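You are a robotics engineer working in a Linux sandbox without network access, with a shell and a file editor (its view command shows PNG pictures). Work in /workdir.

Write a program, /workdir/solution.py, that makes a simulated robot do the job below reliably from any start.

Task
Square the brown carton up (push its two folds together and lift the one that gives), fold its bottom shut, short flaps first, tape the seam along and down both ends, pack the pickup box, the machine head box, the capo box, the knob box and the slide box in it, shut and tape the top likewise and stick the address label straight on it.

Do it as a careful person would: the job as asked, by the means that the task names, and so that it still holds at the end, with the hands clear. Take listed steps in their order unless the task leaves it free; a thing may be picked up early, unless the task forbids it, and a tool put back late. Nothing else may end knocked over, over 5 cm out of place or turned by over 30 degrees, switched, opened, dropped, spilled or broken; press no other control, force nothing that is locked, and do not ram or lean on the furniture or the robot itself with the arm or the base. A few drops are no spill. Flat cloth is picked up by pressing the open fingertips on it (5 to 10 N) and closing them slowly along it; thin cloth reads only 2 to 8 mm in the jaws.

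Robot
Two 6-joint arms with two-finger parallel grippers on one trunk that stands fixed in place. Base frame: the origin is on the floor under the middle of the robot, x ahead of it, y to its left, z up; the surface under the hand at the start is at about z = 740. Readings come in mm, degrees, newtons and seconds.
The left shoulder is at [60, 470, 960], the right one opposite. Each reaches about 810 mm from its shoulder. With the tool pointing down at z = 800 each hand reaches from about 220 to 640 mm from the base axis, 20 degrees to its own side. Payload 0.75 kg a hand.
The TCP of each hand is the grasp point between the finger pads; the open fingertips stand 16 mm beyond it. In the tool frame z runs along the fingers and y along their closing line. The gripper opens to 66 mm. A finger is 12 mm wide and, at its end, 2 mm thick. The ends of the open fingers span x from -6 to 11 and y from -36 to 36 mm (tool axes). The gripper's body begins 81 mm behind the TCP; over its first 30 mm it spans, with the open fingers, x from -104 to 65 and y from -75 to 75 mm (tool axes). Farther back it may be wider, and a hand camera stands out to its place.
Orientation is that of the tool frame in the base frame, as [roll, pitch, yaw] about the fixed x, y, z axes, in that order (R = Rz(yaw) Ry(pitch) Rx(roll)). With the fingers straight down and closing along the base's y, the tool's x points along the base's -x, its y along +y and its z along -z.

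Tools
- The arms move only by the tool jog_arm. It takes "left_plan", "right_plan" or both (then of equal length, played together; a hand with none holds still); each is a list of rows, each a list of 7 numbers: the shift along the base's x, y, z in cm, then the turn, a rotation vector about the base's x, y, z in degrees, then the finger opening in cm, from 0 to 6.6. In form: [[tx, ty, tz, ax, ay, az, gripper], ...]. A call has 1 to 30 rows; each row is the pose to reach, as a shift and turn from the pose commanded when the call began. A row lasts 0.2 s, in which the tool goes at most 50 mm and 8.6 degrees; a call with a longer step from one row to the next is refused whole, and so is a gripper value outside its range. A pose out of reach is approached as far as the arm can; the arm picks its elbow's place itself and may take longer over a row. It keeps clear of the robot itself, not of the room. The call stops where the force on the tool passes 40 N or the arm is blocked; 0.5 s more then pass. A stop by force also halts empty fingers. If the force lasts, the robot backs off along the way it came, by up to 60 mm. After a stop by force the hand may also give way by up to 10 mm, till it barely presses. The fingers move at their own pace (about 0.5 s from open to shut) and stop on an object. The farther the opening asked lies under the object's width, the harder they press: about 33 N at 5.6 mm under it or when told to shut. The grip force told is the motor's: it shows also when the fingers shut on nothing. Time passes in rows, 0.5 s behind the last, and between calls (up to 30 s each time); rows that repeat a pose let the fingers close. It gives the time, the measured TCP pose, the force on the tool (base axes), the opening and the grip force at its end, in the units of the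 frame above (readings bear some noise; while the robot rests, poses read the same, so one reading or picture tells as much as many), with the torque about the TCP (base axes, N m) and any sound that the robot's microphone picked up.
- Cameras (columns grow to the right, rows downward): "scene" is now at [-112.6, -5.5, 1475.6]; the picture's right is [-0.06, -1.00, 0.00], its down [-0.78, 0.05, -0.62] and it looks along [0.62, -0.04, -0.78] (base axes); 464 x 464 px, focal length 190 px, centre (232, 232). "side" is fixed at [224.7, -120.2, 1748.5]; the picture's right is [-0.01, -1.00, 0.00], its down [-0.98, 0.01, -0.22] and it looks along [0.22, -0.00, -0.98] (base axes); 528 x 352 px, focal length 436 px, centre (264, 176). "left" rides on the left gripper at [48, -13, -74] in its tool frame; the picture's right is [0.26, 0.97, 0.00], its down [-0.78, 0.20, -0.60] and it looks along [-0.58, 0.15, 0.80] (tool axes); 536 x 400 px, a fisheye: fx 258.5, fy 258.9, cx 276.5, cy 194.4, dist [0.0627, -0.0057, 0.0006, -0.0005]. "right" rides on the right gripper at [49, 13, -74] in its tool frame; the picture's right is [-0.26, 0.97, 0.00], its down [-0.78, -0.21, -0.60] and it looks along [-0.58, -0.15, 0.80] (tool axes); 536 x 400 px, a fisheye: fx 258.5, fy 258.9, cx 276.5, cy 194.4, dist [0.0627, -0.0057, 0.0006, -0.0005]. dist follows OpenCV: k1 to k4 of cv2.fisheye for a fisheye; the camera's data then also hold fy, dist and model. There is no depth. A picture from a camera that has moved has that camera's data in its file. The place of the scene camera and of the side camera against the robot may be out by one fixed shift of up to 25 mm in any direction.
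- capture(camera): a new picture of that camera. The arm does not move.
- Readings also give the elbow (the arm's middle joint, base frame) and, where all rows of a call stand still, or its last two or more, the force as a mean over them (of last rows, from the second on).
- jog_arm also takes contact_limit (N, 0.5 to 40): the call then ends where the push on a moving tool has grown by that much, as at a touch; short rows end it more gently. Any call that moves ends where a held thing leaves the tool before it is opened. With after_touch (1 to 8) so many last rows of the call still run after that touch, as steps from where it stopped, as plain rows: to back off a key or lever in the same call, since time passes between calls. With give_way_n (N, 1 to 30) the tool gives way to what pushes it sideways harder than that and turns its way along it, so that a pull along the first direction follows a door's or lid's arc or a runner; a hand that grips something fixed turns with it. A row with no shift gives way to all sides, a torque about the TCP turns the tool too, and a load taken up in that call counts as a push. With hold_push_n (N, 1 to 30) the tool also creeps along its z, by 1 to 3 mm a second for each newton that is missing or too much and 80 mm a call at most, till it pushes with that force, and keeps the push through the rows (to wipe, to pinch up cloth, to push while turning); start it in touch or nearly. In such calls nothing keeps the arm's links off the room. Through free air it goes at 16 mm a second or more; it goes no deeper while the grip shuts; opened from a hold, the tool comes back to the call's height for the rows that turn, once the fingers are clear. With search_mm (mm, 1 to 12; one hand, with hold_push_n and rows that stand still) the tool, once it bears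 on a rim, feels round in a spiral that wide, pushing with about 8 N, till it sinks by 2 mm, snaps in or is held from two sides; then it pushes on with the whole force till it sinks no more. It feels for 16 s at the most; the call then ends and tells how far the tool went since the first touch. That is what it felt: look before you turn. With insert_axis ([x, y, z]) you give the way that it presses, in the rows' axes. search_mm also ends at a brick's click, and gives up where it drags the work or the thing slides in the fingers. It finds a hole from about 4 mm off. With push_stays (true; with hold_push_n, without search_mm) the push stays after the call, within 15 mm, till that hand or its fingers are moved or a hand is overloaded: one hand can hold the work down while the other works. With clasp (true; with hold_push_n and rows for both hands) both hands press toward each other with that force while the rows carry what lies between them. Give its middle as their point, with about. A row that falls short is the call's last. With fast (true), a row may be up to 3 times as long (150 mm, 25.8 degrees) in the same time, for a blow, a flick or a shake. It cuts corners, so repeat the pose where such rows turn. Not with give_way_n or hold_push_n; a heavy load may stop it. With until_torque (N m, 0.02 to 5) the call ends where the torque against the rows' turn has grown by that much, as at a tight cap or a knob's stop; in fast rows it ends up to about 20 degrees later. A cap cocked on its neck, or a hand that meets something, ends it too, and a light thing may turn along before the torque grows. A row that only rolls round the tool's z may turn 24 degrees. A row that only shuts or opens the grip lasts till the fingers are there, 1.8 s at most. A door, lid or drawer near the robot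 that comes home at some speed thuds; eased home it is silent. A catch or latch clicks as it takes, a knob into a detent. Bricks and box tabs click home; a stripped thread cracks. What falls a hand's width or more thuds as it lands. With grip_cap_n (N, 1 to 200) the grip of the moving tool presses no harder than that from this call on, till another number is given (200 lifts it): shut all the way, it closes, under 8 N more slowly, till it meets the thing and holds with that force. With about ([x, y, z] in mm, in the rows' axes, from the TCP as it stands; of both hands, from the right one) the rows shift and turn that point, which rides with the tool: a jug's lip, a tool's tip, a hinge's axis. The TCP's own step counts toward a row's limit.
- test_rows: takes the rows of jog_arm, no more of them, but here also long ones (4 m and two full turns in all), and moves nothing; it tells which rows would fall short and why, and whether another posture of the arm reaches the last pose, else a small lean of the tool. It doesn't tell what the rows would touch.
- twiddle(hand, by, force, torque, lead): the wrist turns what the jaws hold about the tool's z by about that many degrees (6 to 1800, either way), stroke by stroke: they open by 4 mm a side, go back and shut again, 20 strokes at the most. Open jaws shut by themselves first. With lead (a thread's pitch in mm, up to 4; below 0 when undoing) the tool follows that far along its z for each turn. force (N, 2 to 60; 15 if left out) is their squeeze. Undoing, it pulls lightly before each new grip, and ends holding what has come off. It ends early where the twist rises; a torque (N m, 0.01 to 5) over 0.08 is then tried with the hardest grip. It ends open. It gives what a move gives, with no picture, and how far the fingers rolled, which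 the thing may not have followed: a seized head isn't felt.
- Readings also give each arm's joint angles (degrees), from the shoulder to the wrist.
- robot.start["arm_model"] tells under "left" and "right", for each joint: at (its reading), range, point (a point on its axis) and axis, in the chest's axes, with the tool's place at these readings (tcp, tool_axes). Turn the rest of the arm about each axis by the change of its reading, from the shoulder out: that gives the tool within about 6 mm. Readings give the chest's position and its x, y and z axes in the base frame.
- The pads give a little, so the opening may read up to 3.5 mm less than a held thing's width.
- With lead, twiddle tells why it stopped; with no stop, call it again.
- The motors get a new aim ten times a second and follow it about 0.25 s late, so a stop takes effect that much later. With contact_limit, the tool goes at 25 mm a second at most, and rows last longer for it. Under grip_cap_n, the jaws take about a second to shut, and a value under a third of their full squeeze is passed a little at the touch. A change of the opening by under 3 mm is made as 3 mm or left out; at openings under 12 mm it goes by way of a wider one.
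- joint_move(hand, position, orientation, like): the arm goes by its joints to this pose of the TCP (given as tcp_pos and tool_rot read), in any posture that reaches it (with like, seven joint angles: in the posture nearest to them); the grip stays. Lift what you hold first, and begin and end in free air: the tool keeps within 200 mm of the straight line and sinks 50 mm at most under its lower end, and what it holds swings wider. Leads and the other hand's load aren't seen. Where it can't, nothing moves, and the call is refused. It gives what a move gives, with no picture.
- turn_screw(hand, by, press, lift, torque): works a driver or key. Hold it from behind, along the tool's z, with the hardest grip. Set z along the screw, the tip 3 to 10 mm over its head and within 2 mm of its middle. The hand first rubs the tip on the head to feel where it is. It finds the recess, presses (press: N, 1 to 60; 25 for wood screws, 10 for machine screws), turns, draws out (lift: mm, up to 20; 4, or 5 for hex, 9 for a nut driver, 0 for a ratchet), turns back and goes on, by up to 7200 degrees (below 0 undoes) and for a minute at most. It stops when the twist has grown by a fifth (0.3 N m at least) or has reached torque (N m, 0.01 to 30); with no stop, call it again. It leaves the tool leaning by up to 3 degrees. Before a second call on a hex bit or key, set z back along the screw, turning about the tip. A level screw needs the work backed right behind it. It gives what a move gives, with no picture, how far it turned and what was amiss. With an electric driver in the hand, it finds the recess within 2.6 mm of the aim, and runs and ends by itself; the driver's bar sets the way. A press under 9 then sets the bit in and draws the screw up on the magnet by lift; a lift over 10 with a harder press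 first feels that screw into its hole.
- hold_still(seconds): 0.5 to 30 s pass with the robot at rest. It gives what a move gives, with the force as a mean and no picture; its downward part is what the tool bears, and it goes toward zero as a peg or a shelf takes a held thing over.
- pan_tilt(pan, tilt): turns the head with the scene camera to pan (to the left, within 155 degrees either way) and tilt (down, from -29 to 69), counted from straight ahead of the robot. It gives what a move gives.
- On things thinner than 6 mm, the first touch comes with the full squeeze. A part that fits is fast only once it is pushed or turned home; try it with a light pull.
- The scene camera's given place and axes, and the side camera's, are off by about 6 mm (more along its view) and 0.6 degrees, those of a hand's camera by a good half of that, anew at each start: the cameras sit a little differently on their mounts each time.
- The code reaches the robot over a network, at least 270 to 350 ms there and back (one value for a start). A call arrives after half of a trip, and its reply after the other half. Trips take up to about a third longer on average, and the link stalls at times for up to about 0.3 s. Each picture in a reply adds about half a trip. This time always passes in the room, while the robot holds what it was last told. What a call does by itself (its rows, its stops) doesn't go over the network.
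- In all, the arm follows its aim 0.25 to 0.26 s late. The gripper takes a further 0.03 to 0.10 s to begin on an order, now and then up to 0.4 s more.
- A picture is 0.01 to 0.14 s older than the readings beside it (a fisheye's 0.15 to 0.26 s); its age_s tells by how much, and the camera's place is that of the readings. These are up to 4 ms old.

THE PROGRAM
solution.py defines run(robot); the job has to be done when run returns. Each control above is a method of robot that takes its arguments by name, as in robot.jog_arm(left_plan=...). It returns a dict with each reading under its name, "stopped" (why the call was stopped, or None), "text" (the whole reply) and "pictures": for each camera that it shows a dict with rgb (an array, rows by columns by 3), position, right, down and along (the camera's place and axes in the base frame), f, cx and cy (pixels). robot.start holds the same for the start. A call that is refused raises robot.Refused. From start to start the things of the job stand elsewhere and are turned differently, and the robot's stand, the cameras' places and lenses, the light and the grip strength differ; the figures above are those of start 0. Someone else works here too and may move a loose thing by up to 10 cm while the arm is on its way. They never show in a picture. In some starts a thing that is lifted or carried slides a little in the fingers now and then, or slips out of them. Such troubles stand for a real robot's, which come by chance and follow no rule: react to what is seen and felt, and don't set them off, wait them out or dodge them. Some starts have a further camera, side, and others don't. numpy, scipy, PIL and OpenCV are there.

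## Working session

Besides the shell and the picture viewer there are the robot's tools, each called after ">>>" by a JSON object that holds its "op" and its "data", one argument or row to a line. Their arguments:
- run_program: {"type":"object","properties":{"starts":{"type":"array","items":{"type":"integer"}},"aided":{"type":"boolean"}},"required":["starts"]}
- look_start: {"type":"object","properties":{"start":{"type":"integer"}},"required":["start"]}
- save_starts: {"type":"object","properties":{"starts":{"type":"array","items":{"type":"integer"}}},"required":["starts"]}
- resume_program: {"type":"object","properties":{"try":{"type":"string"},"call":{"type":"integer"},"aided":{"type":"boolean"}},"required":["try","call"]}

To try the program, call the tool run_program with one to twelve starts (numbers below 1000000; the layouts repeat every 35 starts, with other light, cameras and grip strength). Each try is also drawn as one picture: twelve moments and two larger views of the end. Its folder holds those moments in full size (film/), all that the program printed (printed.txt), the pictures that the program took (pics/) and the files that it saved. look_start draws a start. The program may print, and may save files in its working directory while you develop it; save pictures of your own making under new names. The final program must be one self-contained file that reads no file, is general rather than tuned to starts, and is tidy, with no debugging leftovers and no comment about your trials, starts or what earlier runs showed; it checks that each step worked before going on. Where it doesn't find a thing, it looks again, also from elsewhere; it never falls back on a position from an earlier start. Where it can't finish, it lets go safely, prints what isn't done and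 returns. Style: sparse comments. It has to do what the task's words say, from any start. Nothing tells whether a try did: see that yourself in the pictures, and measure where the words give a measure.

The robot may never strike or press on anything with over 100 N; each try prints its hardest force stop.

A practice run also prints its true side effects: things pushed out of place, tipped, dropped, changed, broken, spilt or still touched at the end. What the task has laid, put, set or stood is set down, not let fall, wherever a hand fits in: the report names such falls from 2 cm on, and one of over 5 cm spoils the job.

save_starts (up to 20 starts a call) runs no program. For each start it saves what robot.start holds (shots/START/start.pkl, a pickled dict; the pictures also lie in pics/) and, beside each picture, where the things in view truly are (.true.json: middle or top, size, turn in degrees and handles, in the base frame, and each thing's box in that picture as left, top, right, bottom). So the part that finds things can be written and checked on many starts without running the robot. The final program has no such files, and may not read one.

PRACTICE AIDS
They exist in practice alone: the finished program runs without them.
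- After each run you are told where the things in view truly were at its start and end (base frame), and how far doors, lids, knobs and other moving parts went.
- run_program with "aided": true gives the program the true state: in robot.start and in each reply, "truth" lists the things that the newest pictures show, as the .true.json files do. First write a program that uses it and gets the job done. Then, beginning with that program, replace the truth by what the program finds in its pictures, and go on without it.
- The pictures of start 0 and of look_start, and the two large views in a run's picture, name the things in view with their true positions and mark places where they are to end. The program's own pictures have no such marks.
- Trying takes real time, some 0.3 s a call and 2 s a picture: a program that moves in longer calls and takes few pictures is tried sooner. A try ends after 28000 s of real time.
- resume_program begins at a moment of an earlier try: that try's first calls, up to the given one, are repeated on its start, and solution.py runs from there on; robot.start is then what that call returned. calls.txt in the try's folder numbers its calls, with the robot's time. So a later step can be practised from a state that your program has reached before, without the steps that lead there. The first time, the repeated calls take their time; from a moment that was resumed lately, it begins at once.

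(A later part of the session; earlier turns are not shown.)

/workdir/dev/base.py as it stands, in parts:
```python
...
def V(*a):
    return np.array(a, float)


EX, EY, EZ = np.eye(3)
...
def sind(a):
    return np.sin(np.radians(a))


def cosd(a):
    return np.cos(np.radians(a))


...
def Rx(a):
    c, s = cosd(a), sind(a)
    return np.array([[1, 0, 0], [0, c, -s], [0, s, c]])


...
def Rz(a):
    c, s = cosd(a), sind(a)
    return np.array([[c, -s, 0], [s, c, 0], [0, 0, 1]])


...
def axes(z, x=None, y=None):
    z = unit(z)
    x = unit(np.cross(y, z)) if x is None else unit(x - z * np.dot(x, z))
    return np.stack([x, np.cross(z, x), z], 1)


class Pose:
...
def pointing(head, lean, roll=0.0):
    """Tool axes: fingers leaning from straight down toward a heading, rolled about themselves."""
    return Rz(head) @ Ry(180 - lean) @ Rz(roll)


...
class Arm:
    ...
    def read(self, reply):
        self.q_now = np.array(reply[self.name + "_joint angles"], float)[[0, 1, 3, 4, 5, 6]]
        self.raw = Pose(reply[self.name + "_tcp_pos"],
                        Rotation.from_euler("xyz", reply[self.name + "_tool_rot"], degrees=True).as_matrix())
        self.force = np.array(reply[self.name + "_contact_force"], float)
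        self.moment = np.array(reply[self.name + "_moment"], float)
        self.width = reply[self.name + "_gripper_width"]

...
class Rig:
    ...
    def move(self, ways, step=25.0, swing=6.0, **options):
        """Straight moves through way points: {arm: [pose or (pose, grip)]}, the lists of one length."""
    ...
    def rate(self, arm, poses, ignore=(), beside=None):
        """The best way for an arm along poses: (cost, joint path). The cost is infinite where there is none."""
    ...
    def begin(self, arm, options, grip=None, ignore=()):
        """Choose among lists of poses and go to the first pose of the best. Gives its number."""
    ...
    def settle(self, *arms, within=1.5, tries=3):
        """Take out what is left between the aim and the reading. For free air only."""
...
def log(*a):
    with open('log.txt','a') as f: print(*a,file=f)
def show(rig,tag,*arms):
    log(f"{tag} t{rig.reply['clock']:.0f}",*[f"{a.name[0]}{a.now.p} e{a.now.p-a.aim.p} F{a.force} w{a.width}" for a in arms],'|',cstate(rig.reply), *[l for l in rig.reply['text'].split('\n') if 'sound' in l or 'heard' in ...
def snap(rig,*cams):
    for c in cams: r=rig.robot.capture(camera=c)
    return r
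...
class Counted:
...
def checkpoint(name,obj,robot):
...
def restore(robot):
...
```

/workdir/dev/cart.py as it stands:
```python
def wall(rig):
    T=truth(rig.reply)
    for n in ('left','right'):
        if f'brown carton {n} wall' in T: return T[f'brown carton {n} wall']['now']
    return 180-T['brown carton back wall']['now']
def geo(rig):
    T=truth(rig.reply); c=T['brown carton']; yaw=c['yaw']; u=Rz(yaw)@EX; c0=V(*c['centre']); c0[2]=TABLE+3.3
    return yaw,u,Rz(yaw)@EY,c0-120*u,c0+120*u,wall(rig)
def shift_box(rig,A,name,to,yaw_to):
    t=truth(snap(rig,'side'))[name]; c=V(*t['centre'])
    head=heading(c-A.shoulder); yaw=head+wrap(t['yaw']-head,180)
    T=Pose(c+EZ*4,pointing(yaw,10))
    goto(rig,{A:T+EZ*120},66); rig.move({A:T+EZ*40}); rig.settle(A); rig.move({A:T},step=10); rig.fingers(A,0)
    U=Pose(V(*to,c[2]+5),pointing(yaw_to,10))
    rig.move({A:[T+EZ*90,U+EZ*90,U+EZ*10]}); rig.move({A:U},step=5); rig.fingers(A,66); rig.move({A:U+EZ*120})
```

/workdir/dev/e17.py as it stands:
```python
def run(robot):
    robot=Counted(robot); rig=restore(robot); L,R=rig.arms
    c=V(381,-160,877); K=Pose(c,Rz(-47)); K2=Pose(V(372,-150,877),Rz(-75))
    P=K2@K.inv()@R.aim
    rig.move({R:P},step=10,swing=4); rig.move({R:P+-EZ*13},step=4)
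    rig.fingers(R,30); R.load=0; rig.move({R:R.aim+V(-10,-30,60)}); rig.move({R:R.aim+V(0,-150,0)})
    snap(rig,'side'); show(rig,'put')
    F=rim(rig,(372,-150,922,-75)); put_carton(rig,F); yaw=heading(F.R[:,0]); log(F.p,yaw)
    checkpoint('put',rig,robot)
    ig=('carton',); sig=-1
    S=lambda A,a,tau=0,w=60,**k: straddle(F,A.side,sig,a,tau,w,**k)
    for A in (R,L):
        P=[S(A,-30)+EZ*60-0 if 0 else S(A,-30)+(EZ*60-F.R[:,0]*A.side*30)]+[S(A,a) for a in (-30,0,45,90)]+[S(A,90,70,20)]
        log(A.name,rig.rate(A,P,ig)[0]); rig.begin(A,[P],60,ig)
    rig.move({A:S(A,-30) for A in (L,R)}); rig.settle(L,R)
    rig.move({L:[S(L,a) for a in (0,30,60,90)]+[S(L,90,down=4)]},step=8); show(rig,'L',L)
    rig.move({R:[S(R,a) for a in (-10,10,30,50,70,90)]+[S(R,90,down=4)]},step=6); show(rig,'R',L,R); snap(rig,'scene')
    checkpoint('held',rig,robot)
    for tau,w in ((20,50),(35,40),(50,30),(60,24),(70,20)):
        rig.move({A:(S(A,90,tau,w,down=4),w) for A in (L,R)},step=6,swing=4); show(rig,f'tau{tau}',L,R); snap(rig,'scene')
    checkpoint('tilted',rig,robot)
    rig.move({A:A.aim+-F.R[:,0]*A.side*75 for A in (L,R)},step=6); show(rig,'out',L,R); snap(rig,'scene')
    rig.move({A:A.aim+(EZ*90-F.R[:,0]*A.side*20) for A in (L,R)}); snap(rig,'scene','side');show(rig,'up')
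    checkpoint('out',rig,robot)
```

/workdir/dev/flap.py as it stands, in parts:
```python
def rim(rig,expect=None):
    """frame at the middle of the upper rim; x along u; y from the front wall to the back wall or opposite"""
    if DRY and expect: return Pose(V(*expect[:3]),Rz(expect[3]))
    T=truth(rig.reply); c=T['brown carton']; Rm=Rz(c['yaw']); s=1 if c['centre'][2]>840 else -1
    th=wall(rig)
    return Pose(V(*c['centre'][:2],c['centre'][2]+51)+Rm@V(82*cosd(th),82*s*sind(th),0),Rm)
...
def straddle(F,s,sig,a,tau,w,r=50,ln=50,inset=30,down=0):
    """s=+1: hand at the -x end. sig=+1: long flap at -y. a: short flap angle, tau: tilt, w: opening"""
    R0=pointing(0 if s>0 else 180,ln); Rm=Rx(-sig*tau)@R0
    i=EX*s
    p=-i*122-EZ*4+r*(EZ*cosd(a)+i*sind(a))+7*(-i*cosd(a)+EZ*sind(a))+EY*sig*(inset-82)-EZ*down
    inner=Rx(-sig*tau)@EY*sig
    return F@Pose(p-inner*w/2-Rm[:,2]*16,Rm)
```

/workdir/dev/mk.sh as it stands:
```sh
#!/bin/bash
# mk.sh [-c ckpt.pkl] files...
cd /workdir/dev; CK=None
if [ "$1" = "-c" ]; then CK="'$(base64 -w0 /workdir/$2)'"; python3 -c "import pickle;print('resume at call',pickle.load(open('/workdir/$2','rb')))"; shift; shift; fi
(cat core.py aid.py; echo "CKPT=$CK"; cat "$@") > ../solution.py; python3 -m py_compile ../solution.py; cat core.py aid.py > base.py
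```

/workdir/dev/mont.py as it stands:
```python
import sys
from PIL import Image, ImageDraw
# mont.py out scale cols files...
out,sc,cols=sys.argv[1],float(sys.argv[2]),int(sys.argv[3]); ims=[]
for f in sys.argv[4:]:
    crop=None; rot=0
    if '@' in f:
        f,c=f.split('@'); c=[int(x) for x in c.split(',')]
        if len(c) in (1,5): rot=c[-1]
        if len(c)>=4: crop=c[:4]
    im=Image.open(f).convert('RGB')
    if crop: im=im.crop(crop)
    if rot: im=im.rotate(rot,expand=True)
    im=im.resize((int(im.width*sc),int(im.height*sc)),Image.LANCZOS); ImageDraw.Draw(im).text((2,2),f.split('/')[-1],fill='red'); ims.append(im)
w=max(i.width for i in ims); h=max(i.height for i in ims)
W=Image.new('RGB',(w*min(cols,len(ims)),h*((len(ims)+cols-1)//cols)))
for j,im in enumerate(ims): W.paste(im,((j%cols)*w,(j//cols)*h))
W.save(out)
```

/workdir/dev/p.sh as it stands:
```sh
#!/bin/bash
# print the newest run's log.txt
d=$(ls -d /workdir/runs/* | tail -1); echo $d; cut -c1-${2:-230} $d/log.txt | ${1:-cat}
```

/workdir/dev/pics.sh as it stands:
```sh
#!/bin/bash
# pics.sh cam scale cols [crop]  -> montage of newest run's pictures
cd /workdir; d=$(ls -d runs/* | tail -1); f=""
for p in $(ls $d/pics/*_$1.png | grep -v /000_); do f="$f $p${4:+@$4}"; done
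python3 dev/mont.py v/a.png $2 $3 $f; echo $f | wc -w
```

```bash
cd /workdir/dev; python3 - <<'E'
s=open('e17.py').read()
a=s.index("    S=lambda"); b=s.index("    rig.move({A:S(A,-30) for")
s=s[:a]+'''    LN={}
    S=lambda A,a,tau=0,w=60,ln=None,**k: straddle(F,A.side,sig,a,tau,w,ln=ln or LN[A],**k)
    lns=(50,45,55,40,60,35,65)
    for A in (R,L):
        out=-F.R[:,0]*A.side
        opts=[[S(A,-30,ln=ln)+(EZ*60+out*30)]+[S(A,a,ln=ln) for a in (-30,0,45,90)]+[S(A,90,t,20,ln=ln) for t in (35,70)]+[S(A,90,70,20,ln=ln)+out*75,S(A,90,70,20,ln=ln)+(out*95+EZ*90)] for ln in lns]
        log(A.name,[round(rig.rate(A,P,ig)[0],1) for P in opts]); LN[A]=lns[rig.begin(A,opts,60,ig)]
'''+s[b:]
open('e17.py','w').write(s)
E
./mk.sh -c runs/027_start20/ck_air.pkl cart.py flap.py e17.py; time python3 dry.py 20 2>&1 | tail -3; cut -c1-200 /tmp/dry/log.txt | head -5
```

```text
resume at call 124
dry ok, clock 315
put t263 | C[318, -211, 877] yaw-47 tilt89 bbf=-2.1 btf=0 bw=94.5 fbf=-2 lbf=51.5 lw=85.5 rbf=-0.7 rw=85.5 
[ 372. -150.  922.] -75.0
CHECKPOINT put 130
right [np.float64(13.4), np.float64(13.9), np.float64(13.7), np.float64(15.2), inf, np.float64(17.7), inf]
left [inf, np.float64(16.3), inf, np.float64(7.1), inf, np.float64(3.4), np.float64(11.9)]
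real	0m0.918s
user	0m0.801s
sys	0m0.082s
```

>>> {"op": "resume_program", "data": {
  "try": "027_start20",
  "call": 124,
  "aided": true
}}

```text
start 20: the program ran to its end; ended at 311 s after 32 calls; force stops 2, the hardest at 51 N; side effects: none; picture: runs/030_start20/film.png
truly, at the start (base frame, mm): brown carton middle [449.0, -114.0, 742.0], turned -72.0 degrees; pickup box middle [465.0, 287.0, 759.0], turned 102.0 degrees; brown carton inside top [407.0, -128.0, 823.0], turned -72.0 degrees; machine head box middle [428.0, 164.0, 756.0], turned 68.0 degrees; capo box middle [327.0, 122.0, 753.0], turned 124.0 degrees; knob box middle [588.0, 58.0, 754.0], turned -26.0 degrees; slide box middle [621.0, -58.0, 756.0], turned -55.0 degrees; address label middle [580.0, 274.0, 815.0], turned -99.0 degrees; brown carton left bottom flap middle [353.0, -104.0, 748.0], turned to 0.0 degrees (shut 90.0, open 0.0); brown carton front bottom flap middle [362.0, -143.0, 742.0], turned to 0.0 degrees (shut 90.0, open 0.0); brown carton left wall middle [436.0, -76.0, 748.0], turned to 2.0 degrees (shut 90.0, open 0.0); brown carton back bottom flap middle [413.0, -295.0, 751.0], turned to 0.0 degrees (shut 90.0, open 0.0); brown carton back wall middle [499.0, -266.0, 751.0], turned to 178.0 degrees (shut 90.0, open 0.0); brown carton left top flap middle [519.0, -49.0, 748.0], turned to 0.0 degrees (shut 90.0, open 0.0); brown carton front top flap middle [536.0, -86.0, 742.0], turned to 0.0 degrees (shut 90.0, open 0.0); brown carton back top flap middle [586.0, -237.0, 751.0], turned to 0.0 degrees (shut 90.0, open 0.0)
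truly, at the end (base frame, mm): brown carton middle [373.0, -213.0, 871.0], turned -103.0 degrees; pickup box middle [465.0, 287.0, 759.0], turned 102.0 degrees; brown carton inside top [452.0, -232.0, 916.0], turned -103.0 degrees; machine head box middle [428.0, 164.0, 756.0], turned 68.0 degrees; capo box middle [327.0, 122.0, 753.0], turned 124.0 degrees; knob box middle [599.0, 59.0, 754.0], turned -21.0 degrees; slide box middle [622.0, -59.0, 756.0], turned -55.0 degrees; address label middle [580.0, 274.0, 815.0], turned -99.0 degrees; brown carton back bottom flap middle [524.0, -256.0, 962.0], turned to 8.6 degrees (shut 90.0, open 0.0); brown carton right bottom flap middle [434.0, -314.0, 920.0], turned to 87.7 degrees (shut 90.0, open 0.0); brown carton front bottom flap middle [372.0, -213.0, 963.0], turned to -1.0 degrees (shut 90.0, open 0.0); brown carton right wall middle [423.0, -354.0, 871.0], turned to 87.6 degrees (shut 90.0, open 0.0); brown carton back wall middle [530.0, -257.0, 871.0], turned to 92.4 degrees (shut 90.0, open 0.0); brown carton left bottom flap middle [470.0, -150.0, 939.0], turned to 58.9 degrees (shut 90.0, open 0.0); brown carton right top flap middle [423.0, -354.0, 784.0], turned to -0.0 degrees (shut 90.0, open 0.0); brown carton left wall middle [480.0, -117.0, 871.0], turned to 87.6 degrees (shut 90.0, open 0.0)
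truly, parts that move: brown carton left bottom flap turns from 90 (shut) to 0 (open) degrees: 0 at the start, 0 to 89.1 on the way, 58.9 at the end; brown carton front bottom flap turns from 90 (shut) to 0 (open) degrees: 0 at the start, -2 to 0.3 on the way, -1 at the end; brown carton left wall turns from 90 (shut) to 0 (open) degrees: 2 at the start, 2 to 90.2 on the way, 87.6 at the end; brown carton back bottom flap turns from 90 (shut) to 0 (open) degrees: 0 at the start, -2.1 to 22.6 on the way, 8.6 at the end; brown carton back wall turns from 90 (shut) to 0 (open) degrees: 178 at the start, 89.8 to 178 on the way, 92.4 at the end; brown carton left top flap turns from 90 (shut) to 0 (open) degrees: 0 at the start, 0 to 0 on the way, 0 at the end; brown carton front top flap turns from 90 (shut) to 0 (open) degrees: 0 at the start, 0 to 0.6 on the way, 0.6 at the end; brown carton back top flap turns from 90 (shut) to 0 (open) degrees: 0 at the start, -1.5 to 0.3 on the way, -1.1 at the end
```

```bash
cd /workdir/dev; ./p.sh cat 260; ./pics.sh scene 1.5 4 170,110,370,290
```

```text
/workdir/runs/030_start20
put t263 | C[288, -167, 871] yaw-75 tilt90 bbf=-0.7 btf=0 bw=94.5 fbf=-2 lbf=51.4 rbf=-0.7 rtf=-0 rw=85.5 
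[ 368.6 -152.1  922. ] -75.0
CHECKPOINT put 130
right [np.float64(13.3), np.float64(13.7), np.float64(13.7), np.float64(14.9), inf, np.float64(17.4), inf]
left [inf, np.float64(15.7), inf, np.float64(6.8), inf, np.float64(3.3), np.float64(12.1)]
L t288 l[428.8 -54.7 947.3] e[ 2.  -2.3 13.2] F[ 2.1 -0.7  9.4] w60.0 | C[291, -176, 871] yaw-75 tilt90 bbf=-0.7 bw=92.8 fbf=-1.8 lbf=77 ltf=0 lw=87.2 rbf=-0.7 rw=87.2 
R t292 l[428.  -54.1 941.5] e[ 1.2 -1.7  7.4] F[ 1.3 -0.2  4.9] w60.0 r[ 471.1 -210.6  936.8] e[1.4 1.6 5.5] F[ 1.1 -0.1  4.7] w60.4 | C[289, -174, 871] yaw-76 tilt90 bbf=-0.7 btf=0.3 bw=92.4 lbf=87 lw=87.6 rbf=91.4 rtf=-0 rw=87.6 
CHECKPOINT held 139
tau20 t294 l[418.1 -55.  948.6] e[1.9 0.3 6.7] F[ 3.6 -4.7  2.2] w49.9 r[ 459.9 -214.4  943.7] e[-0.1  0.4  4.5] F[4.4 1.9 1.6] w50.2 | C[291, -172, 871] yaw-76 tilt90 bbf=0.6 bw=92.4 fbf=-1.4 lbf=89.1 lw=87.6 rbf=93.2 rtf=-0 rw=87.6 
tau35 t296 l[410.5 -58.  953.2] e[ 4.1 -0.1 10. ] F[ 3.3 -4.   1.2] w40.1 r[ 450.8 -218.9  945.8] e[ 0.  -1.6  4.9] F[5.  1.9 2.9] w40.7 | C[289, -172, 871] yaw-77 tilt90 bbf=16.5 bw=92.4 fbf=-1.4 lbf=83.5 lw=87.6 rbf=92.4 rtf=-0 rw=87.6 
tau50 t299 l[402.3 -61.3 957.6] e[ 4.8 -1.  16.7] F[-2.1  2.6 11.9] w35.0 r[ 441.9 -224.   947.6] e[-0.4 -4.4  8.5] F[ 5.  -1.   9.1] w33.9 | C[267, -176, 871] yaw-78 tilt90 bbf=18.2 btf=-1.5 bw=92.6 fbf=-1.3 lbf=73.6 lw=87.4 rbf=88.7 rw=87.4 
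STOP stopped in row 3 (right hand): the force on the tool passed its limit at 46 N (the readings are from after the stop); the commanded pose is now the measured one []
tau60 t301 l[397.9 -63.1 964.7] e[-0.4 -0.1 -0.1] F[-1.1  1.5  8.3] w34.3 r[ 438.7 -224.8  952.9] e[-0.   0.3  0.4] F[-1.5  0.1 11.4] w33.5 | C[267, -176, 871] yaw-78 tilt88 bbf=20 btf=-1.3 bw=92.6 fbf=-1.3 lbf=74.9 lw=87.3 rbf=88.7 rw=87.4 
STOP stopped in row 3 (right hand): the force on the tool passed its limit at 51 N (the readings are from after the stop); the commanded pose is now the measured one []
tau70 t302 l[395.7 -64.6 975.4] e[-0.4 -0.5  0.5] F[-1.3  2.   6.5] w28.9 r[ 437.9 -226.4  961.9] e[-0.1 -0.  -0.1] F[-0.4 -3.8 10.1] w29.3 | C[273, -174, 871] yaw-79 tilt84 bbf=22.1 btf=-1.3 bw=92.6 fbf=-1.3 lbf=76.4 lw=87.3 rbf=88.7 rw=87.4 
CHECKPOINT tilted 149
STOP stopped in row 7 (right hand): the held thing left the tool; the commanded pose is now the measured one []
out t307 l[ 380.6    4.2 1004. ] e[ 3.9 -4.1 29.1] F[ 1.9 -4.8 -1. ] w20.9 r[ 452.7 -299.1  955.1] e[-4.7 -0.3 -6.9] F[-4.3  1.1  1.7] w20.6 | C[321, -184, 873] yaw-102 tilt86 bbf=17.7 btf=-1.1 bw=92.4 lbf=74.3 lw=87.6 rbf=88.9 rtf=-0 rw=87.6 
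STOP stopped in row 4 (right hand): the held thing left the tool; the commanded pose is now the measured one []
up t310 | C[373, -213, 871] yaw-103 tilt90 bbf=8.6 bw=92.4 fbf=-1 lbf=58.9 lw=87.6 rbf=87.7 rtf=-0 rw=87.6 
CHECKPOINT out 156
9
```

View /workdir/v/a.png

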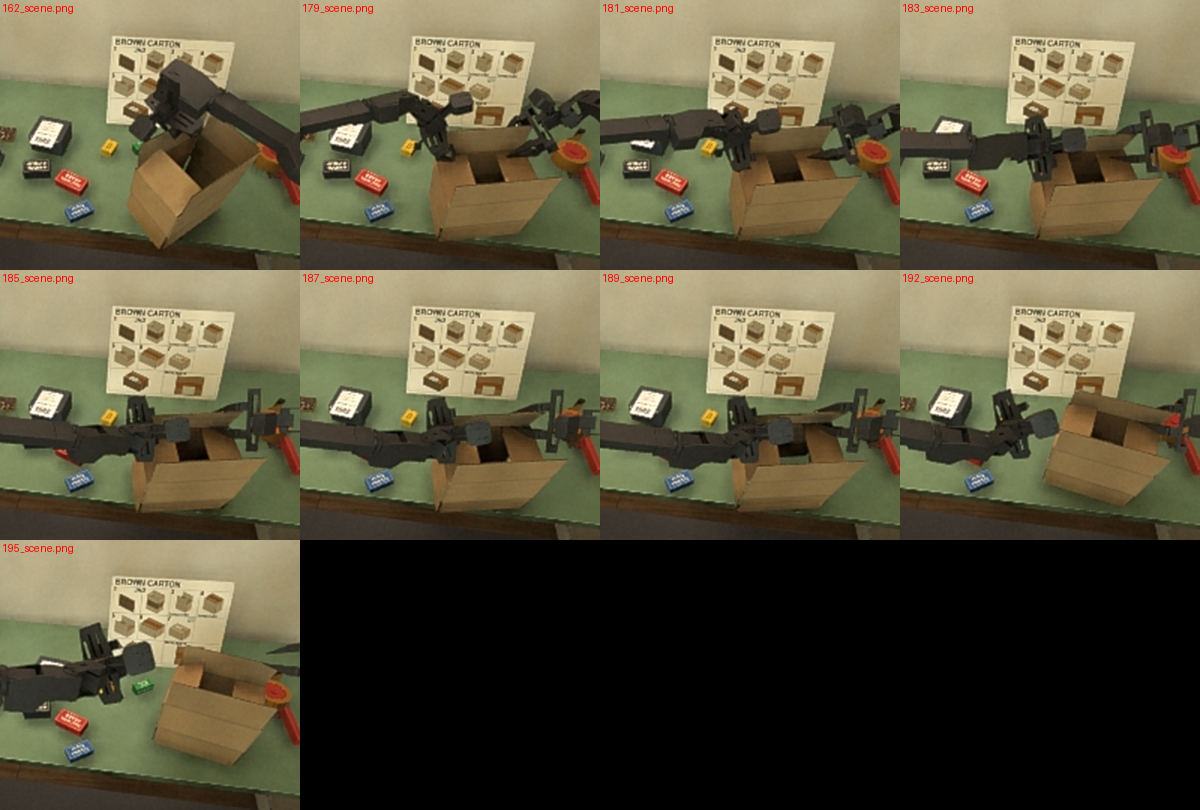

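```bash
cd /workdir/dev; cat >> flap.py <<'E'
def by_outer(F,s,sig,y,z,tau,w,r=50,ln=50):
    """outer fingertip at y from the long flap's hinge and z above it"""
    Rm=Rx(-sig*tau)@pointing(0 if s>0 else 180,ln); inner=Rx(-sig*tau)@EY*sig
    return F@Pose(V(-s*(122-r),sig*(y-82),z)+inner*w/2-Rm[:,2]*16,Rm)
E
cat > e18.py <<'E'
def run(robot):
    robot=Counted(robot); rig=restore(robot); L,R=rig.arms
    F=rim(rig); sig=-1; LN={L:35,R:50}
    S=lambda A,a,tau=0,w=60,**k: straddle(F,A.side,sig,a,tau,w,ln=LN[A],**k)
    O=lambda A,y,z,tau,w: (by_outer(F,A.side,sig,y,z,tau,w,ln=LN[A]),w)
    for tau,w in ((0,60),(20,50),(35,40),(45,32),(55,24)):
        rig.move({A:(S(A,90,tau,w,down=17),w) for A in (L,R)},step=6,swing=4); show(rig,f'tau{tau}',L,R); snap(rig,'scene')
    checkpoint('tilted',rig,robot)
    for y,z,tau,w in ((38,24,55,24),(42,24,40,44),(46,22,22,66),(50,10,8,66),(50,-8,-10,66)):
        rig.move({A:O(A,y,z,tau,w) for A in (L,R)},step=6,swing=4); show(rig,f'o{tau}',L,R); snap(rig,'scene')
    checkpoint('flat',rig,robot)
    rig.move({A:A.aim+(EZ*90-F.R[:,0]*A.side*20) for A in (L,R)},step=10); snap(rig,'scene','side');show(rig,'up')
    checkpoint('out',rig,robot)
E
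./mk.sh -c runs/030_start20/ck_held.pkl cart.py flap.py e18.py; time python3 dry.py 20 2>&1 | tail -3
```

```text
resume at call 139
dry ok, clock 322
real	0m1.629s
user	0m0.929s
sys	0m0.186s
```

>>> {"op": "resume_program", "data": {
  "try": "030_start20",
  "call": 139,
  "aided": true
}}

```text
start 20: the program ran to its end; ended at 318 s after 23 calls; force stops 0; side effects: none; picture: runs/031_start20/film.png
truly, at the start (base frame, mm): brown carton middle [449.0, -114.0, 742.0], turned -72.0 degrees; pickup box middle [465.0, 287.0, 759.0], turned 102.0 degrees; brown carton inside top [407.0, -128.0, 823.0], turned -72.0 degrees; machine head box middle [428.0, 164.0, 756.0], turned 68.0 degrees; capo box middle [327.0, 122.0, 753.0], turned 124.0 degrees; knob box middle [588.0, 58.0, 754.0], turned -26.0 degrees; slide box middle [621.0, -58.0, 756.0], turned -55.0 degrees; address label middle [580.0, 274.0, 815.0], turned -99.0 degrees; brown carton left bottom flap middle [353.0, -104.0, 748.0], turned to 0.0 degrees (shut 90.0, open 0.0); brown carton front bottom flap middle [362.0, -143.0, 742.0], turned to 0.0 degrees (shut 90.0, open 0.0); brown carton left wall middle [436.0, -76.0, 748.0], turned to 2.0 degrees (shut 90.0, open 0.0); brown carton back bottom flap middle [413.0, -295.0, 751.0], turned to 0.0 degrees (shut 90.0, open 0.0); brown carton back wall middle [499.0, -266.0, 751.0], turned to 178.0 degrees (shut 90.0, open 0.0); brown carton left top flap middle [519.0, -49.0, 748.0], turned to 0.0 degrees (shut 90.0, open 0.0); brown carton front top flap middle [536.0, -86.0, 742.0], turned to 0.0 degrees (shut 90.0, open 0.0); brown carton back top flap middle [586.0, -237.0, 751.0], turned to 0.0 degrees (shut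 90.0, open 0.0)
truly, at the end (base frame, mm): brown carton middle [209.0, -198.0, 864.0], turned -77.0 degrees; pickup box middle [465.0, 287.0, 759.0], turned 102.0 degrees; brown carton inside top [286.0, -179.0, 913.0], turned -77.0 degrees; machine head box middle [428.0, 164.0, 756.0], turned 68.0 degrees; capo box middle [327.0, 122.0, 753.0], turned 124.0 degrees; knob box middle [599.0, 59.0, 754.0], turned -21.0 degrees; slide box middle [622.0, -59.0, 756.0], turned -55.0 degrees; address label middle [580.0, 274.0, 815.0], turned -99.0 degrees; brown carton back bottom flap middle [356.0, -169.0, 963.0], turned to 12.9 degrees (shut 90.0, open 0.0); brown carton left bottom flap middle [265.0, -101.0, 929.0], turned to 68.7 degrees (shut 90.0, open 0.0); brown carton right bottom flap middle [307.0, -261.0, 915.0], turned to 91.9 degrees (shut 90.0, open 0.0); brown carton right wall middle [318.0, -301.0, 870.0], turned to 87.6 degrees (shut 90.0, open 0.0); brown carton back wall middle [370.0, -167.0, 873.0], turned to 92.4 degrees (shut 90.0, open 0.0); brown carton left wall middle [262.0, -64.0, 867.0], turned to 87.6 degrees (shut 90.0, open 0.0); brown carton front bottom flap middle [203.0, -198.0, 955.0], turned to -1.3 degrees (shut 90.0, open 0.0); brown carton back top flap middle [375.0, -167.0, 782.0], turned to -0.2 degrees (shut 90.0, open 0.0)
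truly, parts that move: brown carton left bottom flap turns from 90 (shut) to 0 (open) degrees: 0 at the start, 0 to 104.4 on the way, 68.7 at the end; brown carton front bottom flap turns from 90 (shut) to 0 (open) degrees: 0 at the start, -2 to 0 on the way, -1.3 at the end; brown carton left wall turns from 90 (shut) to 0 (open) degrees: 2 at the start, 2 to 87.6 on the way, 87.6 at the end; brown carton back bottom flap turns from 90 (shut) to 0 (open) degrees: 0 at the start, -2.1 to 39.3 on the way, 12.9 at the end; brown carton back wall turns from 90 (shut) to 0 (open) degrees: 178 at the start, 92.4 to 178 on the way, 92.4 at the end; brown carton left top flap turns from 90 (shut) to 0 (open) degrees: 0 at the start, 0 to 0 on the way, 0 at the end; brown carton front top flap turns from 90 (shut) to 0 (open) degrees: 0 at the start, 0 to 0 on the way, 0 at the end; brown carton back top flap turns from 90 (shut) to 0 (open) degrees: 0 at the start, -1.9 to 0.4 on the way, -0.2 at the end
```

```bash
cd /workdir/dev; ./p.sh cat 260; ./pics.sh scene 1.5 4 170,130,370,290
```

```text
/workdir/runs/031_start20
tau0 t294 l[430.2 -61.8 932.2] e[ 1.  -2.9 11.1] F[-4.6  5.4  3.6] w60.0 r[ 469.1 -217.1  921.7] e[-0.2  2.3  3.4] F[1.7 1.6 5.9] w60.4 | C[291, -178, 871] yaw-76 tilt90 bbf=-0.6 btf=0.4 bw=92.4 lbf=101.2 lw=87.6 rbf=106.8 rtf=-0 rw=87.6 
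tau20 t296 l[420.9 -63.3 938.2] e[ 2.3 -1.7  9.3] F[ 4.  -6.3  1.8] w50.0 r[ 459.7 -222.5  930.6] e[ 0.1 -0.7  4.3] F[5.1 2.7 0.7] w50.2 | C[291, -178, 871] yaw-76 tilt90 bbf=0.7 btf=0.2 bw=92.5 lbf=104.4 lw=87.5 rbf=107.5 rtf=-0 rw=87.5 
tau35 t298 l[412.2 -65.2 940.9] e[ 3.5 -1.2 10.7] F[ 3.7 -6.5  2.7] w40.1 r[ 450.8 -225.9  938.2] e[ 0.5 -1.8 10.3] F[4.8 2.6 7.2] w40.1 | C[285, -179, 871] yaw-77 tilt90 bbf=17.6 bw=92.5 lbf=102.8 ltf=0 lw=87.5 rbf=102 rtf=-0 rw=87.5 
tau45 t300 l[408.9 -66.5 941.9] e[ 6.8 -0.8 13.4] F[-0.9  3.   7.5] w32.6 r[ 445.8 -227.9  942. ] e[ 1.7 -2.2 15.4] F[ 5.3  3.6 11.3] w31.2 | C[283, -179, 871] yaw-77 tilt90 bbf=28.7 bw=92.4 fbf=-1.4 lbf=98.5 ltf=0 lw=87.6 rbf=96.6 rw=87.6 
tau55 t302 l[406.9 -67.3 947.9] e[10.5 -0.2 22.6] F[ 0.6  4.4 14.8] w25.2 r[ 442.3 -229.4  944.7] e[ 3.7 -2.3 20.9] F[ 0.9  0.1 23.6] w23.0 | C[283, -179, 871] yaw-77 tilt90 bbf=39.2 bw=92.4 fbf=-1.4 lbf=95.4 lw=87.6 rbf=89 rtf=-0 rw=87.6 
CHECKPOINT tilted 149
o55 t305 l[380.5 -70.6 948.8] e[5.2 1.7 5.1] F[ 1.  -2.  -2.2] w25.2 r[ 416.1 -236.2  945.2] e[-1.5 -3.9  3.2] F[4.9 2.2 2.5] w24.3 | C[258, -183, 871] yaw-78 tilt90 bbf=36.8 bw=92.4 fbf=-1.4 lbf=82.7 lw=87.6 rbf=88.5 rtf=-0 rw=87.6 
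o40 t307 l[371.1 -74.1 952.8] e[ 7.1  1.1 10.9] F[-0.1 -0.4  1. ] w43.7 r[ 407.8 -239.5  944.3] e[ 2.1 -4.2  4.6] F[1.2 1.  1.6] w43.8 | C[239, -190, 867] yaw-78 tilt88 bbf=18.4 bw=92.4 fbf=-1.4 lbf=85.8 lw=87.6 rbf=96.1 rtf=1 rw=87.6 
o22 t310 l[354.6 -77.6 951.7] e[4.4 1.  7.9] F[-0.2  0.6 -2.1] w65.8 r[ 389.8 -241.   942.7] e[-1.4 -2.1  1.5] F[-3.7  0.5  2.3] w65.6 | C[212, -199, 866] yaw-76 tilt88 bbf=18.3 btf=-1.9 bw=92.4 lbf=89.6 lw=87.6 rbf=96.9 rtf=2.2 rw=87.6 
o8 t312 l[350.6 -79.3 944.2] e[3.3 0.  3.8] F[-3.2  5.7  2.3] w65.7 r[ 385.1 -240.3  938.1] e[-2.6 -0.5  0.5] F[-4.  -0.3  1.3] w65.8 | C[210, -200, 864] yaw-76 tilt87 bbf=18.3 btf=-1.9 bw=92.4 lbf=89.1 lw=87.6 rbf=95.2 rtf=2.8 rw=87.6 
o-10 t314 l[352.4 -79.2 936.6] e[ 1.  -0.8  4. ] F[-3.3  5.   0.7] w65.9 r[ 388.5 -239.5  930. ] e[-2.5 -0.5  0.1] F[-4.8 -2.3  0.7] w65.8 | C[210, -200, 865] yaw-76 tilt87 bbf=12.5 btf=-1.1 bw=92.4 lbf=83.2 lw=87.6 rbf=92.1 rtf=1.8 rw=87.6 
CHECKPOINT flat 159
up t317 | C[209, -198, 864] yaw-77 tilt87 bbf=12.9 bw=92.4 fbf=-1.3 lbf=68.7 lw=87.6 rbf=91.9 rtf=1.2 rw=87.6 
CHECKPOINT out 162
12
```

View /workdir/v/a.png

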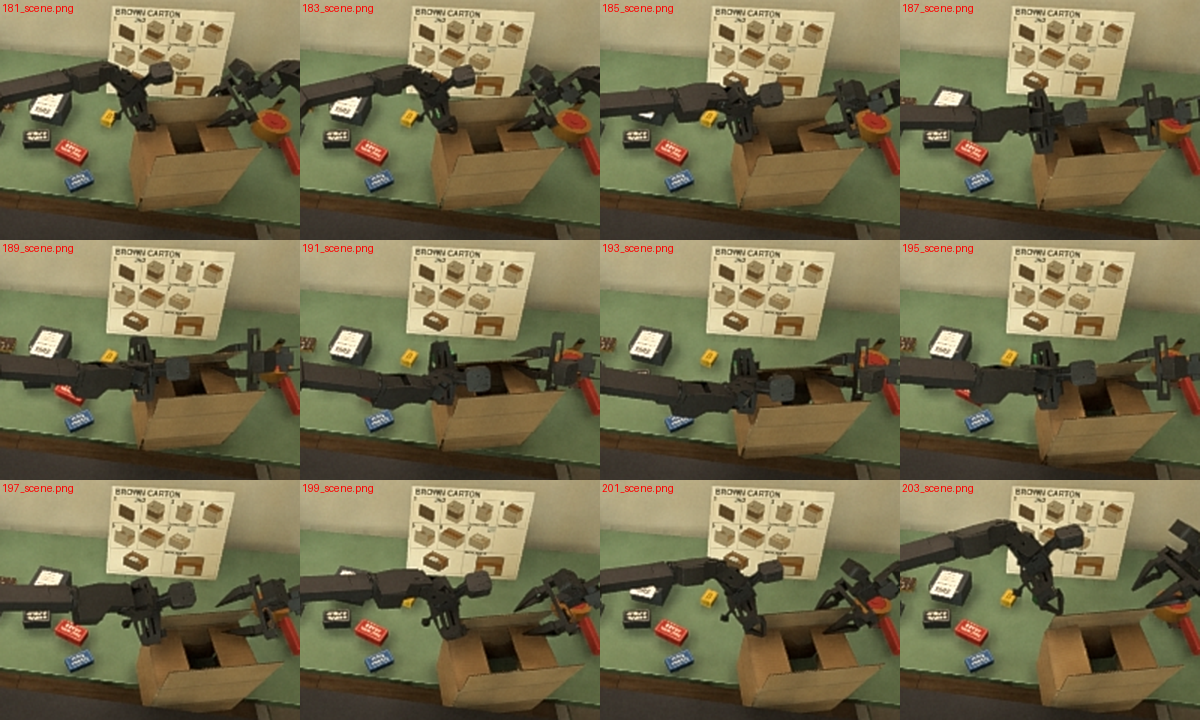

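```bash
cd /workdir/dev; cat >> flap.py <<'E'
def thumb(H,hand,which,e1,e2,z,ln,rho,w):
    """H: frame at the corner of the rim: x inward along the length. hand=+1: own long flap at -y."""
    zt=V(sind(ln),0,-cosd(ln)); t=V(cosd(ln),0,sind(ln)); o=-EY*hand*cosd(rho)+t*sind(rho)
    Rm=axes(zt,y=-o*hand)
    p=V(e1-122,hand*(e2-82),z)+o*w/2*(1 if which=='in' else -1)
    return H@Pose(p-zt*16,Rm),w
def closing(H,hand,ln=55,down=20,r=35,v=38):
    arc=[thumb(H,hand,'in',r*sind(a)-7*cosd(a),v,-4+r*cosd(a)+10*sind(a),ln,0,66) for a in (-45,-15,15,45,70,90)]
    hold=[thumb(H,hand,'in',r,v,z-down,ln,rho,w) for rho,w,z in ((0,66,7),(40,66,6),(70,66,3),(90,66,1),(102,55,1),(112,44,2))]
    free=[thumb(H,hand,'out',e1,e2,z,l,rho,w) for e1,e2,z,l,rho,w in ((r+18,53,22,(2*ln+24)/3,104,50),(r+12,53,24,(ln+48)/3,96,58),(42,53,26,24,90,66),(42,58,12,24,90,66),(42,60,-10,24,90,66))]
    pre=(arc[0][0]+(EZ*70-H.R[:,0]*20),66); post=(free[-1][0]+EZ*100,66)
    return [pre]+arc+hold+free+[post]
E
cat > e19.py <<'E'
def run(robot):
    robot=Counted(robot); rig=restore(robot); L,R=rig.arms
    F=rim(rig); ig=('carton',)
    H={L:F,R:F@Pose(R=Rz(180))}
    best=None
    for hand in (1,-1):
        c={A:[(rig.rate(A,[p for p,w in closing(H[A],hand,ln)],ig)[0],ln) for ln in (55,50,45,60,40)] for A in (L,R)}; log(hand,[[round(float(x)) if x<1e9 else x for x,_ in c[A]] for A in (L,R)])
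        tot=sum(min(c[A])[0] for A in (L,R))
        if best is None or tot<best[0]: best=(tot,{A:closing(H[A],hand,min(c[A])[1]) for A in (L,R)})
    W=best[1]
    for A in (R,L): rig.begin(A,[[p for p,w in W[A]]],66,ig)
    rig.move({A:W[A][1] for A in (L,R)}); rig.settle(L,R)
    rig.move({L:W[L][2:8]},step=8); show(rig,'L',L)
    rig.move({R:W[R][2:8]},step=6); show(rig,'R',L,R); snap(rig,'scene')
    checkpoint('held',rig,robot)
    for k in range(8,len(W[L])):
        rig.move({A:W[A][k] for A in (L,R)},step=6,swing=4); show(rig,f'k{k}',L,R); snap(rig,'scene')
        if k==12: checkpoint('k12',rig,robot)
    snap(rig,'side')
    checkpoint('out',rig,robot)
E
./mk.sh -c runs/030_start20/ck_put.pkl cart.py flap.py e19.py; time python3 dry.py 20 2>&1 | tail -3;  cut -c1-200 /tmp/dry/log.txt | head -2
```

```text
resume at call 130
dry ok, clock 315
1 [[inf, 9, 2, inf, 1], [11, 10, 8, 12, 7]]
-1 [[inf, inf, 1, inf, 1], [1, 1, 1, 1, 1]]
real	0m2.281s
user	0m1.374s
sys	0m0.186s
```

>>> {"op": "resume_program", "data": {
  "try": "030_start20",
  "call": 130,
  "aided": true
}}

```text
start 20: the program ran to its end; ended at 311 s after 31 calls; force stops 0; side effects: pc carton back bottom is still touched; picture: runs/032_start20/film.png
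truly, at the start (base frame, mm): brown carton middle [449.0, -114.0, 742.0], turned -72.0 degrees; pickup box middle [465.0, 287.0, 759.0], turned 102.0 degrees; brown carton inside top [407.0, -128.0, 823.0], turned -72.0 degrees; machine head box middle [428.0, 164.0, 756.0], turned 68.0 degrees; capo box middle [327.0, 122.0, 753.0], turned 124.0 degrees; knob box middle [588.0, 58.0, 754.0], turned -26.0 degrees; slide box middle [621.0, -58.0, 756.0], turned -55.0 degrees; address label middle [580.0, 274.0, 815.0], turned -99.0 degrees; brown carton left bottom flap middle [353.0, -104.0, 748.0], turned to 0.0 degrees (shut 90.0, open 0.0); brown carton front bottom flap middle [362.0, -143.0, 742.0], turned to 0.0 degrees (shut 90.0, open 0.0); brown carton left wall middle [436.0, -76.0, 748.0], turned to 2.0 degrees (shut 90.0, open 0.0); brown carton back bottom flap middle [413.0, -295.0, 751.0], turned to 0.0 degrees (shut 90.0, open 0.0); brown carton back wall middle [499.0, -266.0, 751.0], turned to 178.0 degrees (shut 90.0, open 0.0); brown carton left top flap middle [519.0, -49.0, 748.0], turned to 0.0 degrees (shut 90.0, open 0.0); brown carton front top flap middle [536.0, -86.0, 742.0], turned to 0.0 degrees (shut 90.0, open 0.0); brown carton back top flap middle [586.0, -237.0, 751.0], turned to 0.0 degrees (shut 90.0, open 0.0)
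truly, at the end (base frame, mm): brown carton middle [350.0, -140.0, 882.0], turned -67.0 degrees; pickup box middle [465.0, 287.0, 759.0], turned 102.0 degrees; brown carton inside top [369.0, -124.0, 971.0], turned -67.0 degrees; machine head box middle [428.0, 164.0, 756.0], turned 68.0 degrees; capo box middle [327.0, 122.0, 753.0], turned 124.0 degrees; knob box middle [599.0, 59.0, 754.0], turned -21.0 degrees; slide box middle [622.0, -59.0, 756.0], turned -55.0 degrees; address label middle [580.0, 274.0, 815.0], turned -99.0 degrees; brown carton right bottom flap middle [401.0, -202.0, 981.0], turned to 88.0 degrees (shut 90.0, open 0.0); brown carton left bottom flap middle [327.0, -55.0, 975.0], turned to 70.6 degrees (shut 90.0, open 0.0); brown carton back bottom flap middle [385.0, -118.0, 1055.0], turned to 14.2 degrees (shut 90.0, open 0.0); brown carton right wall middle [449.0, -229.0, 950.0], turned to 87.6 degrees (shut 90.0, open 0.0); brown carton left wall middle [354.0, -5.0, 932.0], turned to 87.6 degrees (shut 90.0, open 0.0); brown carton back wall middle [453.0, -94.0, 1000.0], turned to 92.4 degrees (shut 90.0, open 0.0); brown carton front bottom flap middle [286.0, -161.0, 944.0], turned to -1.2 degrees (shut 90.0, open 0.0); brown carton right top flap middle [508.0, -208.0, 889.0], turned to -0.3 degrees (shut 90.0, open 0.0)
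truly, parts that move: brown carton left bottom flap turns from 90 (shut) to 0 (open) degrees: 0 at the start, 0 to 108.1 on the way, 70.6 at the end; brown carton front bottom flap turns from 90 (shut) to 0 (open) degrees: 0 at the start, -3.3 to 0 on the way, -1.2 at the end; brown carton left wall turns from 90 (shut) to 0 (open) degrees: 2 at the start, 2 to 92.1 on the way, 87.6 at the end; brown carton back bottom flap turns from 90 (shut) to 0 (open) degrees: 0 at the start, -2.1 to 38.8 on the way, 14.2 at the end; brown carton back wall turns from 90 (shut) to 0 (open) degrees: 178 at the start, 87.9 to 178 on the way, 92.4 at the end; brown carton left top flap turns from 90 (shut) to 0 (open) degrees: 0 at the start, 0 to 0 on the way, 0 at the end; brown carton front top flap turns from 90 (shut) to 0 (open) degrees: 0 at the start, 0 to 0.7 on the way, 0.7 at the end; brown carton back top flap turns from 90 (shut) to 0 (open) degrees: 0 at the start, 0 to 0 on the way, 0 at the end
```

```bash
cd /workdir/dev; ./p.sh cat 260; ./pics.sh scene 1.5 4 170,130,370,290
```

```text
/workdir/runs/032_start20
1 [[inf, 9, 2, inf, 1], [11, 10, 8, 12, 7]]
-1 [[inf, inf, 1, inf, 1], [1, 1, 1, 1, 1]]
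L t277 l[422.4 -41.1 946.7] e[ 4.6 -2.9 25.5] F[ 0.9  2.5 16.6] w65.9 | C[292, -177, 871] yaw-75 tilt90 bbf=-0.7 bw=93.7 fbf=-3.3 lbf=68.4 ltf=0 lw=86.3 rbf=-0.7 rw=86.3 
R t282 l[425.7 -37.4 940.1] e[ 7.9  0.7 18.9] F[ 2.8  4.4 13.7] w65.5 r[ 324.7 -266.4  939.2] e[ 5.2 -0.5 18. ] F[ -1.8 -11.3  31.3] w65.8 | C[273, -151, 871] yaw-86 tilt90 bbf=-0.7 bw=92.5 fbf=-1.5 lbf=86.1 lw=87.5 rbf=83.2 rtf=-0 rw=87.5 
CHECKPOINT held 138
k8 t286 l[414.4 -57.8 947.2] e[-0.2 -2.  13.3] F[-5.4  5.6  6.9] w65.9 r[ 327.9 -247.8  948.9] e[ 5.3  0.5 15. ] F[ 0.8 -1.8  8.5] w65.5 | C[269, -150, 871] yaw-87 tilt90 bbf=-0.7 bw=92.2 fbf=-1.9 lbf=102 lw=87.8 rbf=94.4 rtf=-0 rw=87.8 
k9 t288 l[407.4 -66.7 949.2] e[ 4.4  0.  12. ] F[-2.   5.6  5.7] w65.9 r[ 338.5 -238.2  946.5] e[ 4.2 -0.8  9.3] F[-3.  -2.8 11.4] w65.1 | C[265, -150, 871] yaw-88 tilt90 bbf=14.5 bw=91.6 fbf=-1.4 lbf=108.1 lw=88.4 rbf=117.6 rtf=-0 rw=88.4 
k10 t290 l[399.9 -67.3 950.7] e[ 7.4  3.8 14.2] F[ 6.9 -4.2  4.5] w66.0 r[ 347.  -233.2  946. ] e[ 2.2 -0.2  9.5] F[-3.1 -3.6 12.5] w65.0 | C[258, -149, 869] yaw-87 tilt89 bbf=23.5 bw=92.5 fbf=-1.4 lbf=104.8 lw=87.5 rbf=117.5 rtf=-0 rw=87.5 
k11 t292 l[394.5 -66.8 947.4] e[ 8.8  1.2 14.8] F[ 10.1 -12.3   4.7] w56.5 r[ 348.6 -233.   939.5] e[-2.9  3.   7. ] F[-11.9   2.2   7.4] w54.9 | C[255, -147, 867] yaw-88 tilt88 bbf=30.7 bw=92.4 fbf=-1.4 lbf=100.8 lw=87.6 rbf=115.3 rtf=0.2 rw=87.6 
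STOP stopped in row 3 (left hand): the arm was blocked (hand on something outside); the commanded pose is now the measured one []
k12 t294 l[403.1 -61.9 946.5] e[-0.2  0.1  0.1] F[1.7 0.4 0.6] w48.4 r[ 346.  -227.8  941.2] e[0.2 0.3 0.1] F[0.8 0.5 3.4] w43.7 | C[262, -142, 868] yaw-89 tilt88 bbf=33.2 bw=92.5 fbf=-1.3 lbf=100.5 lw=87.5 rbf=101 rtf=-2.4 rw=87.5 
CHECKPOINT k12 148
k13 t297 l[387.7 -49.1 979.7] e[10.6 -0.8 36.3] F[ 6.5 -3.7 -1.8] w53.2 r[ 357.  -253.5  945.6] e[-3.2  2.4  2.2] F[-6.3  3.4  1.4] w50.3 | C[259, -145, 886] yaw-83 tilt89 bbf=38.6 bw=87.9 fbf=-1.3 lbf=102.5 lw=92.1 rbf=83.4 rtf=-4.6 rw=92.1 
k14 t299 l[373.3 -42.7 982.7] e[ 1.6 -3.3 36.8] F[-1.4  3.5  0.4] w59.4 r[ 366.1 -265.6  945.1] e[ 0.5 -0.9 -0.7] F[-3.3 -0.8 -1.9] w58.3 | C[251, -146, 886] yaw-79 tilt89 bbf=36.1 bw=88.2 fbf=-1.2 lbf=100 lw=91.8 rbf=83.3 rtf=-1.5 rw=91.8 
k15 t301 l[366.5 -35.3 980.8] e[ 0.1 -3.4 31.6] F[-2.3  6.2 -0.4] w66.0 r[ 371.7 -273.9  947.2] e[ 0.9 -1.6 -2. ] F[ 0.4  0.7 -2.2] w66.0 | C[241, -140, 878] yaw-79 tilt87 bbf=24.4 bw=89.5 fbf=-1.2 lbf=85 lw=90.5 rbf=82.3 rtf=0.5 rw=90.5 
k16 t303 l[367.8 -33.6 967.4] e[ 6.2 -0.4 32.2] F[ 4.5  0.6 10.4] w66.0 r[ 374.3 -270.4  932.7] e[-1.3  0.5 -2.5] F[-1.9 -1.5  5.6] w66.0 | C[242, -145, 873] yaw-79 tilt89 bbf=24.5 bw=89.6 fbf=-1.2 lbf=84.7 lw=90.4 rbf=82.5 rtf=3 rw=90.4 
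k17 t305 l[368.8 -34.1 956.8] e[ 9.1 -0.4 43.6] F[ 4.5  4.5 18.5] w66.0 r[ 376.1 -268.3  919.1] e[-1.4  2.1  5.9] F[-5.3 -5.4 20.6] w66.0 | C[245, -143, 867] yaw-77 tilt89 bbf=26.2 bw=92.5 fbf=-1.2 lbf=79.3 lw=87.5 rbf=91 rtf=1.4 rw=87.5 
k18 t310 l[ 357.   -32.7 1052.3] e[-2.7  1.  39.1] F[-1.4  3.2 -3.5] w66.0 r[ 378.6 -271.1 1008.1] e[ 1.1 -0.6 -5.1] F[-0.5  0.8 -4.6] w66.0 | C[354, -140, 880] yaw-67 tilt43 bbf=14.2 bw=92.4 fbf=-1.2 lbf=70.6 lw=87.6 rbf=88 rtf=-0.3 rw=87.6 
CHECKPOINT out 161
12
```

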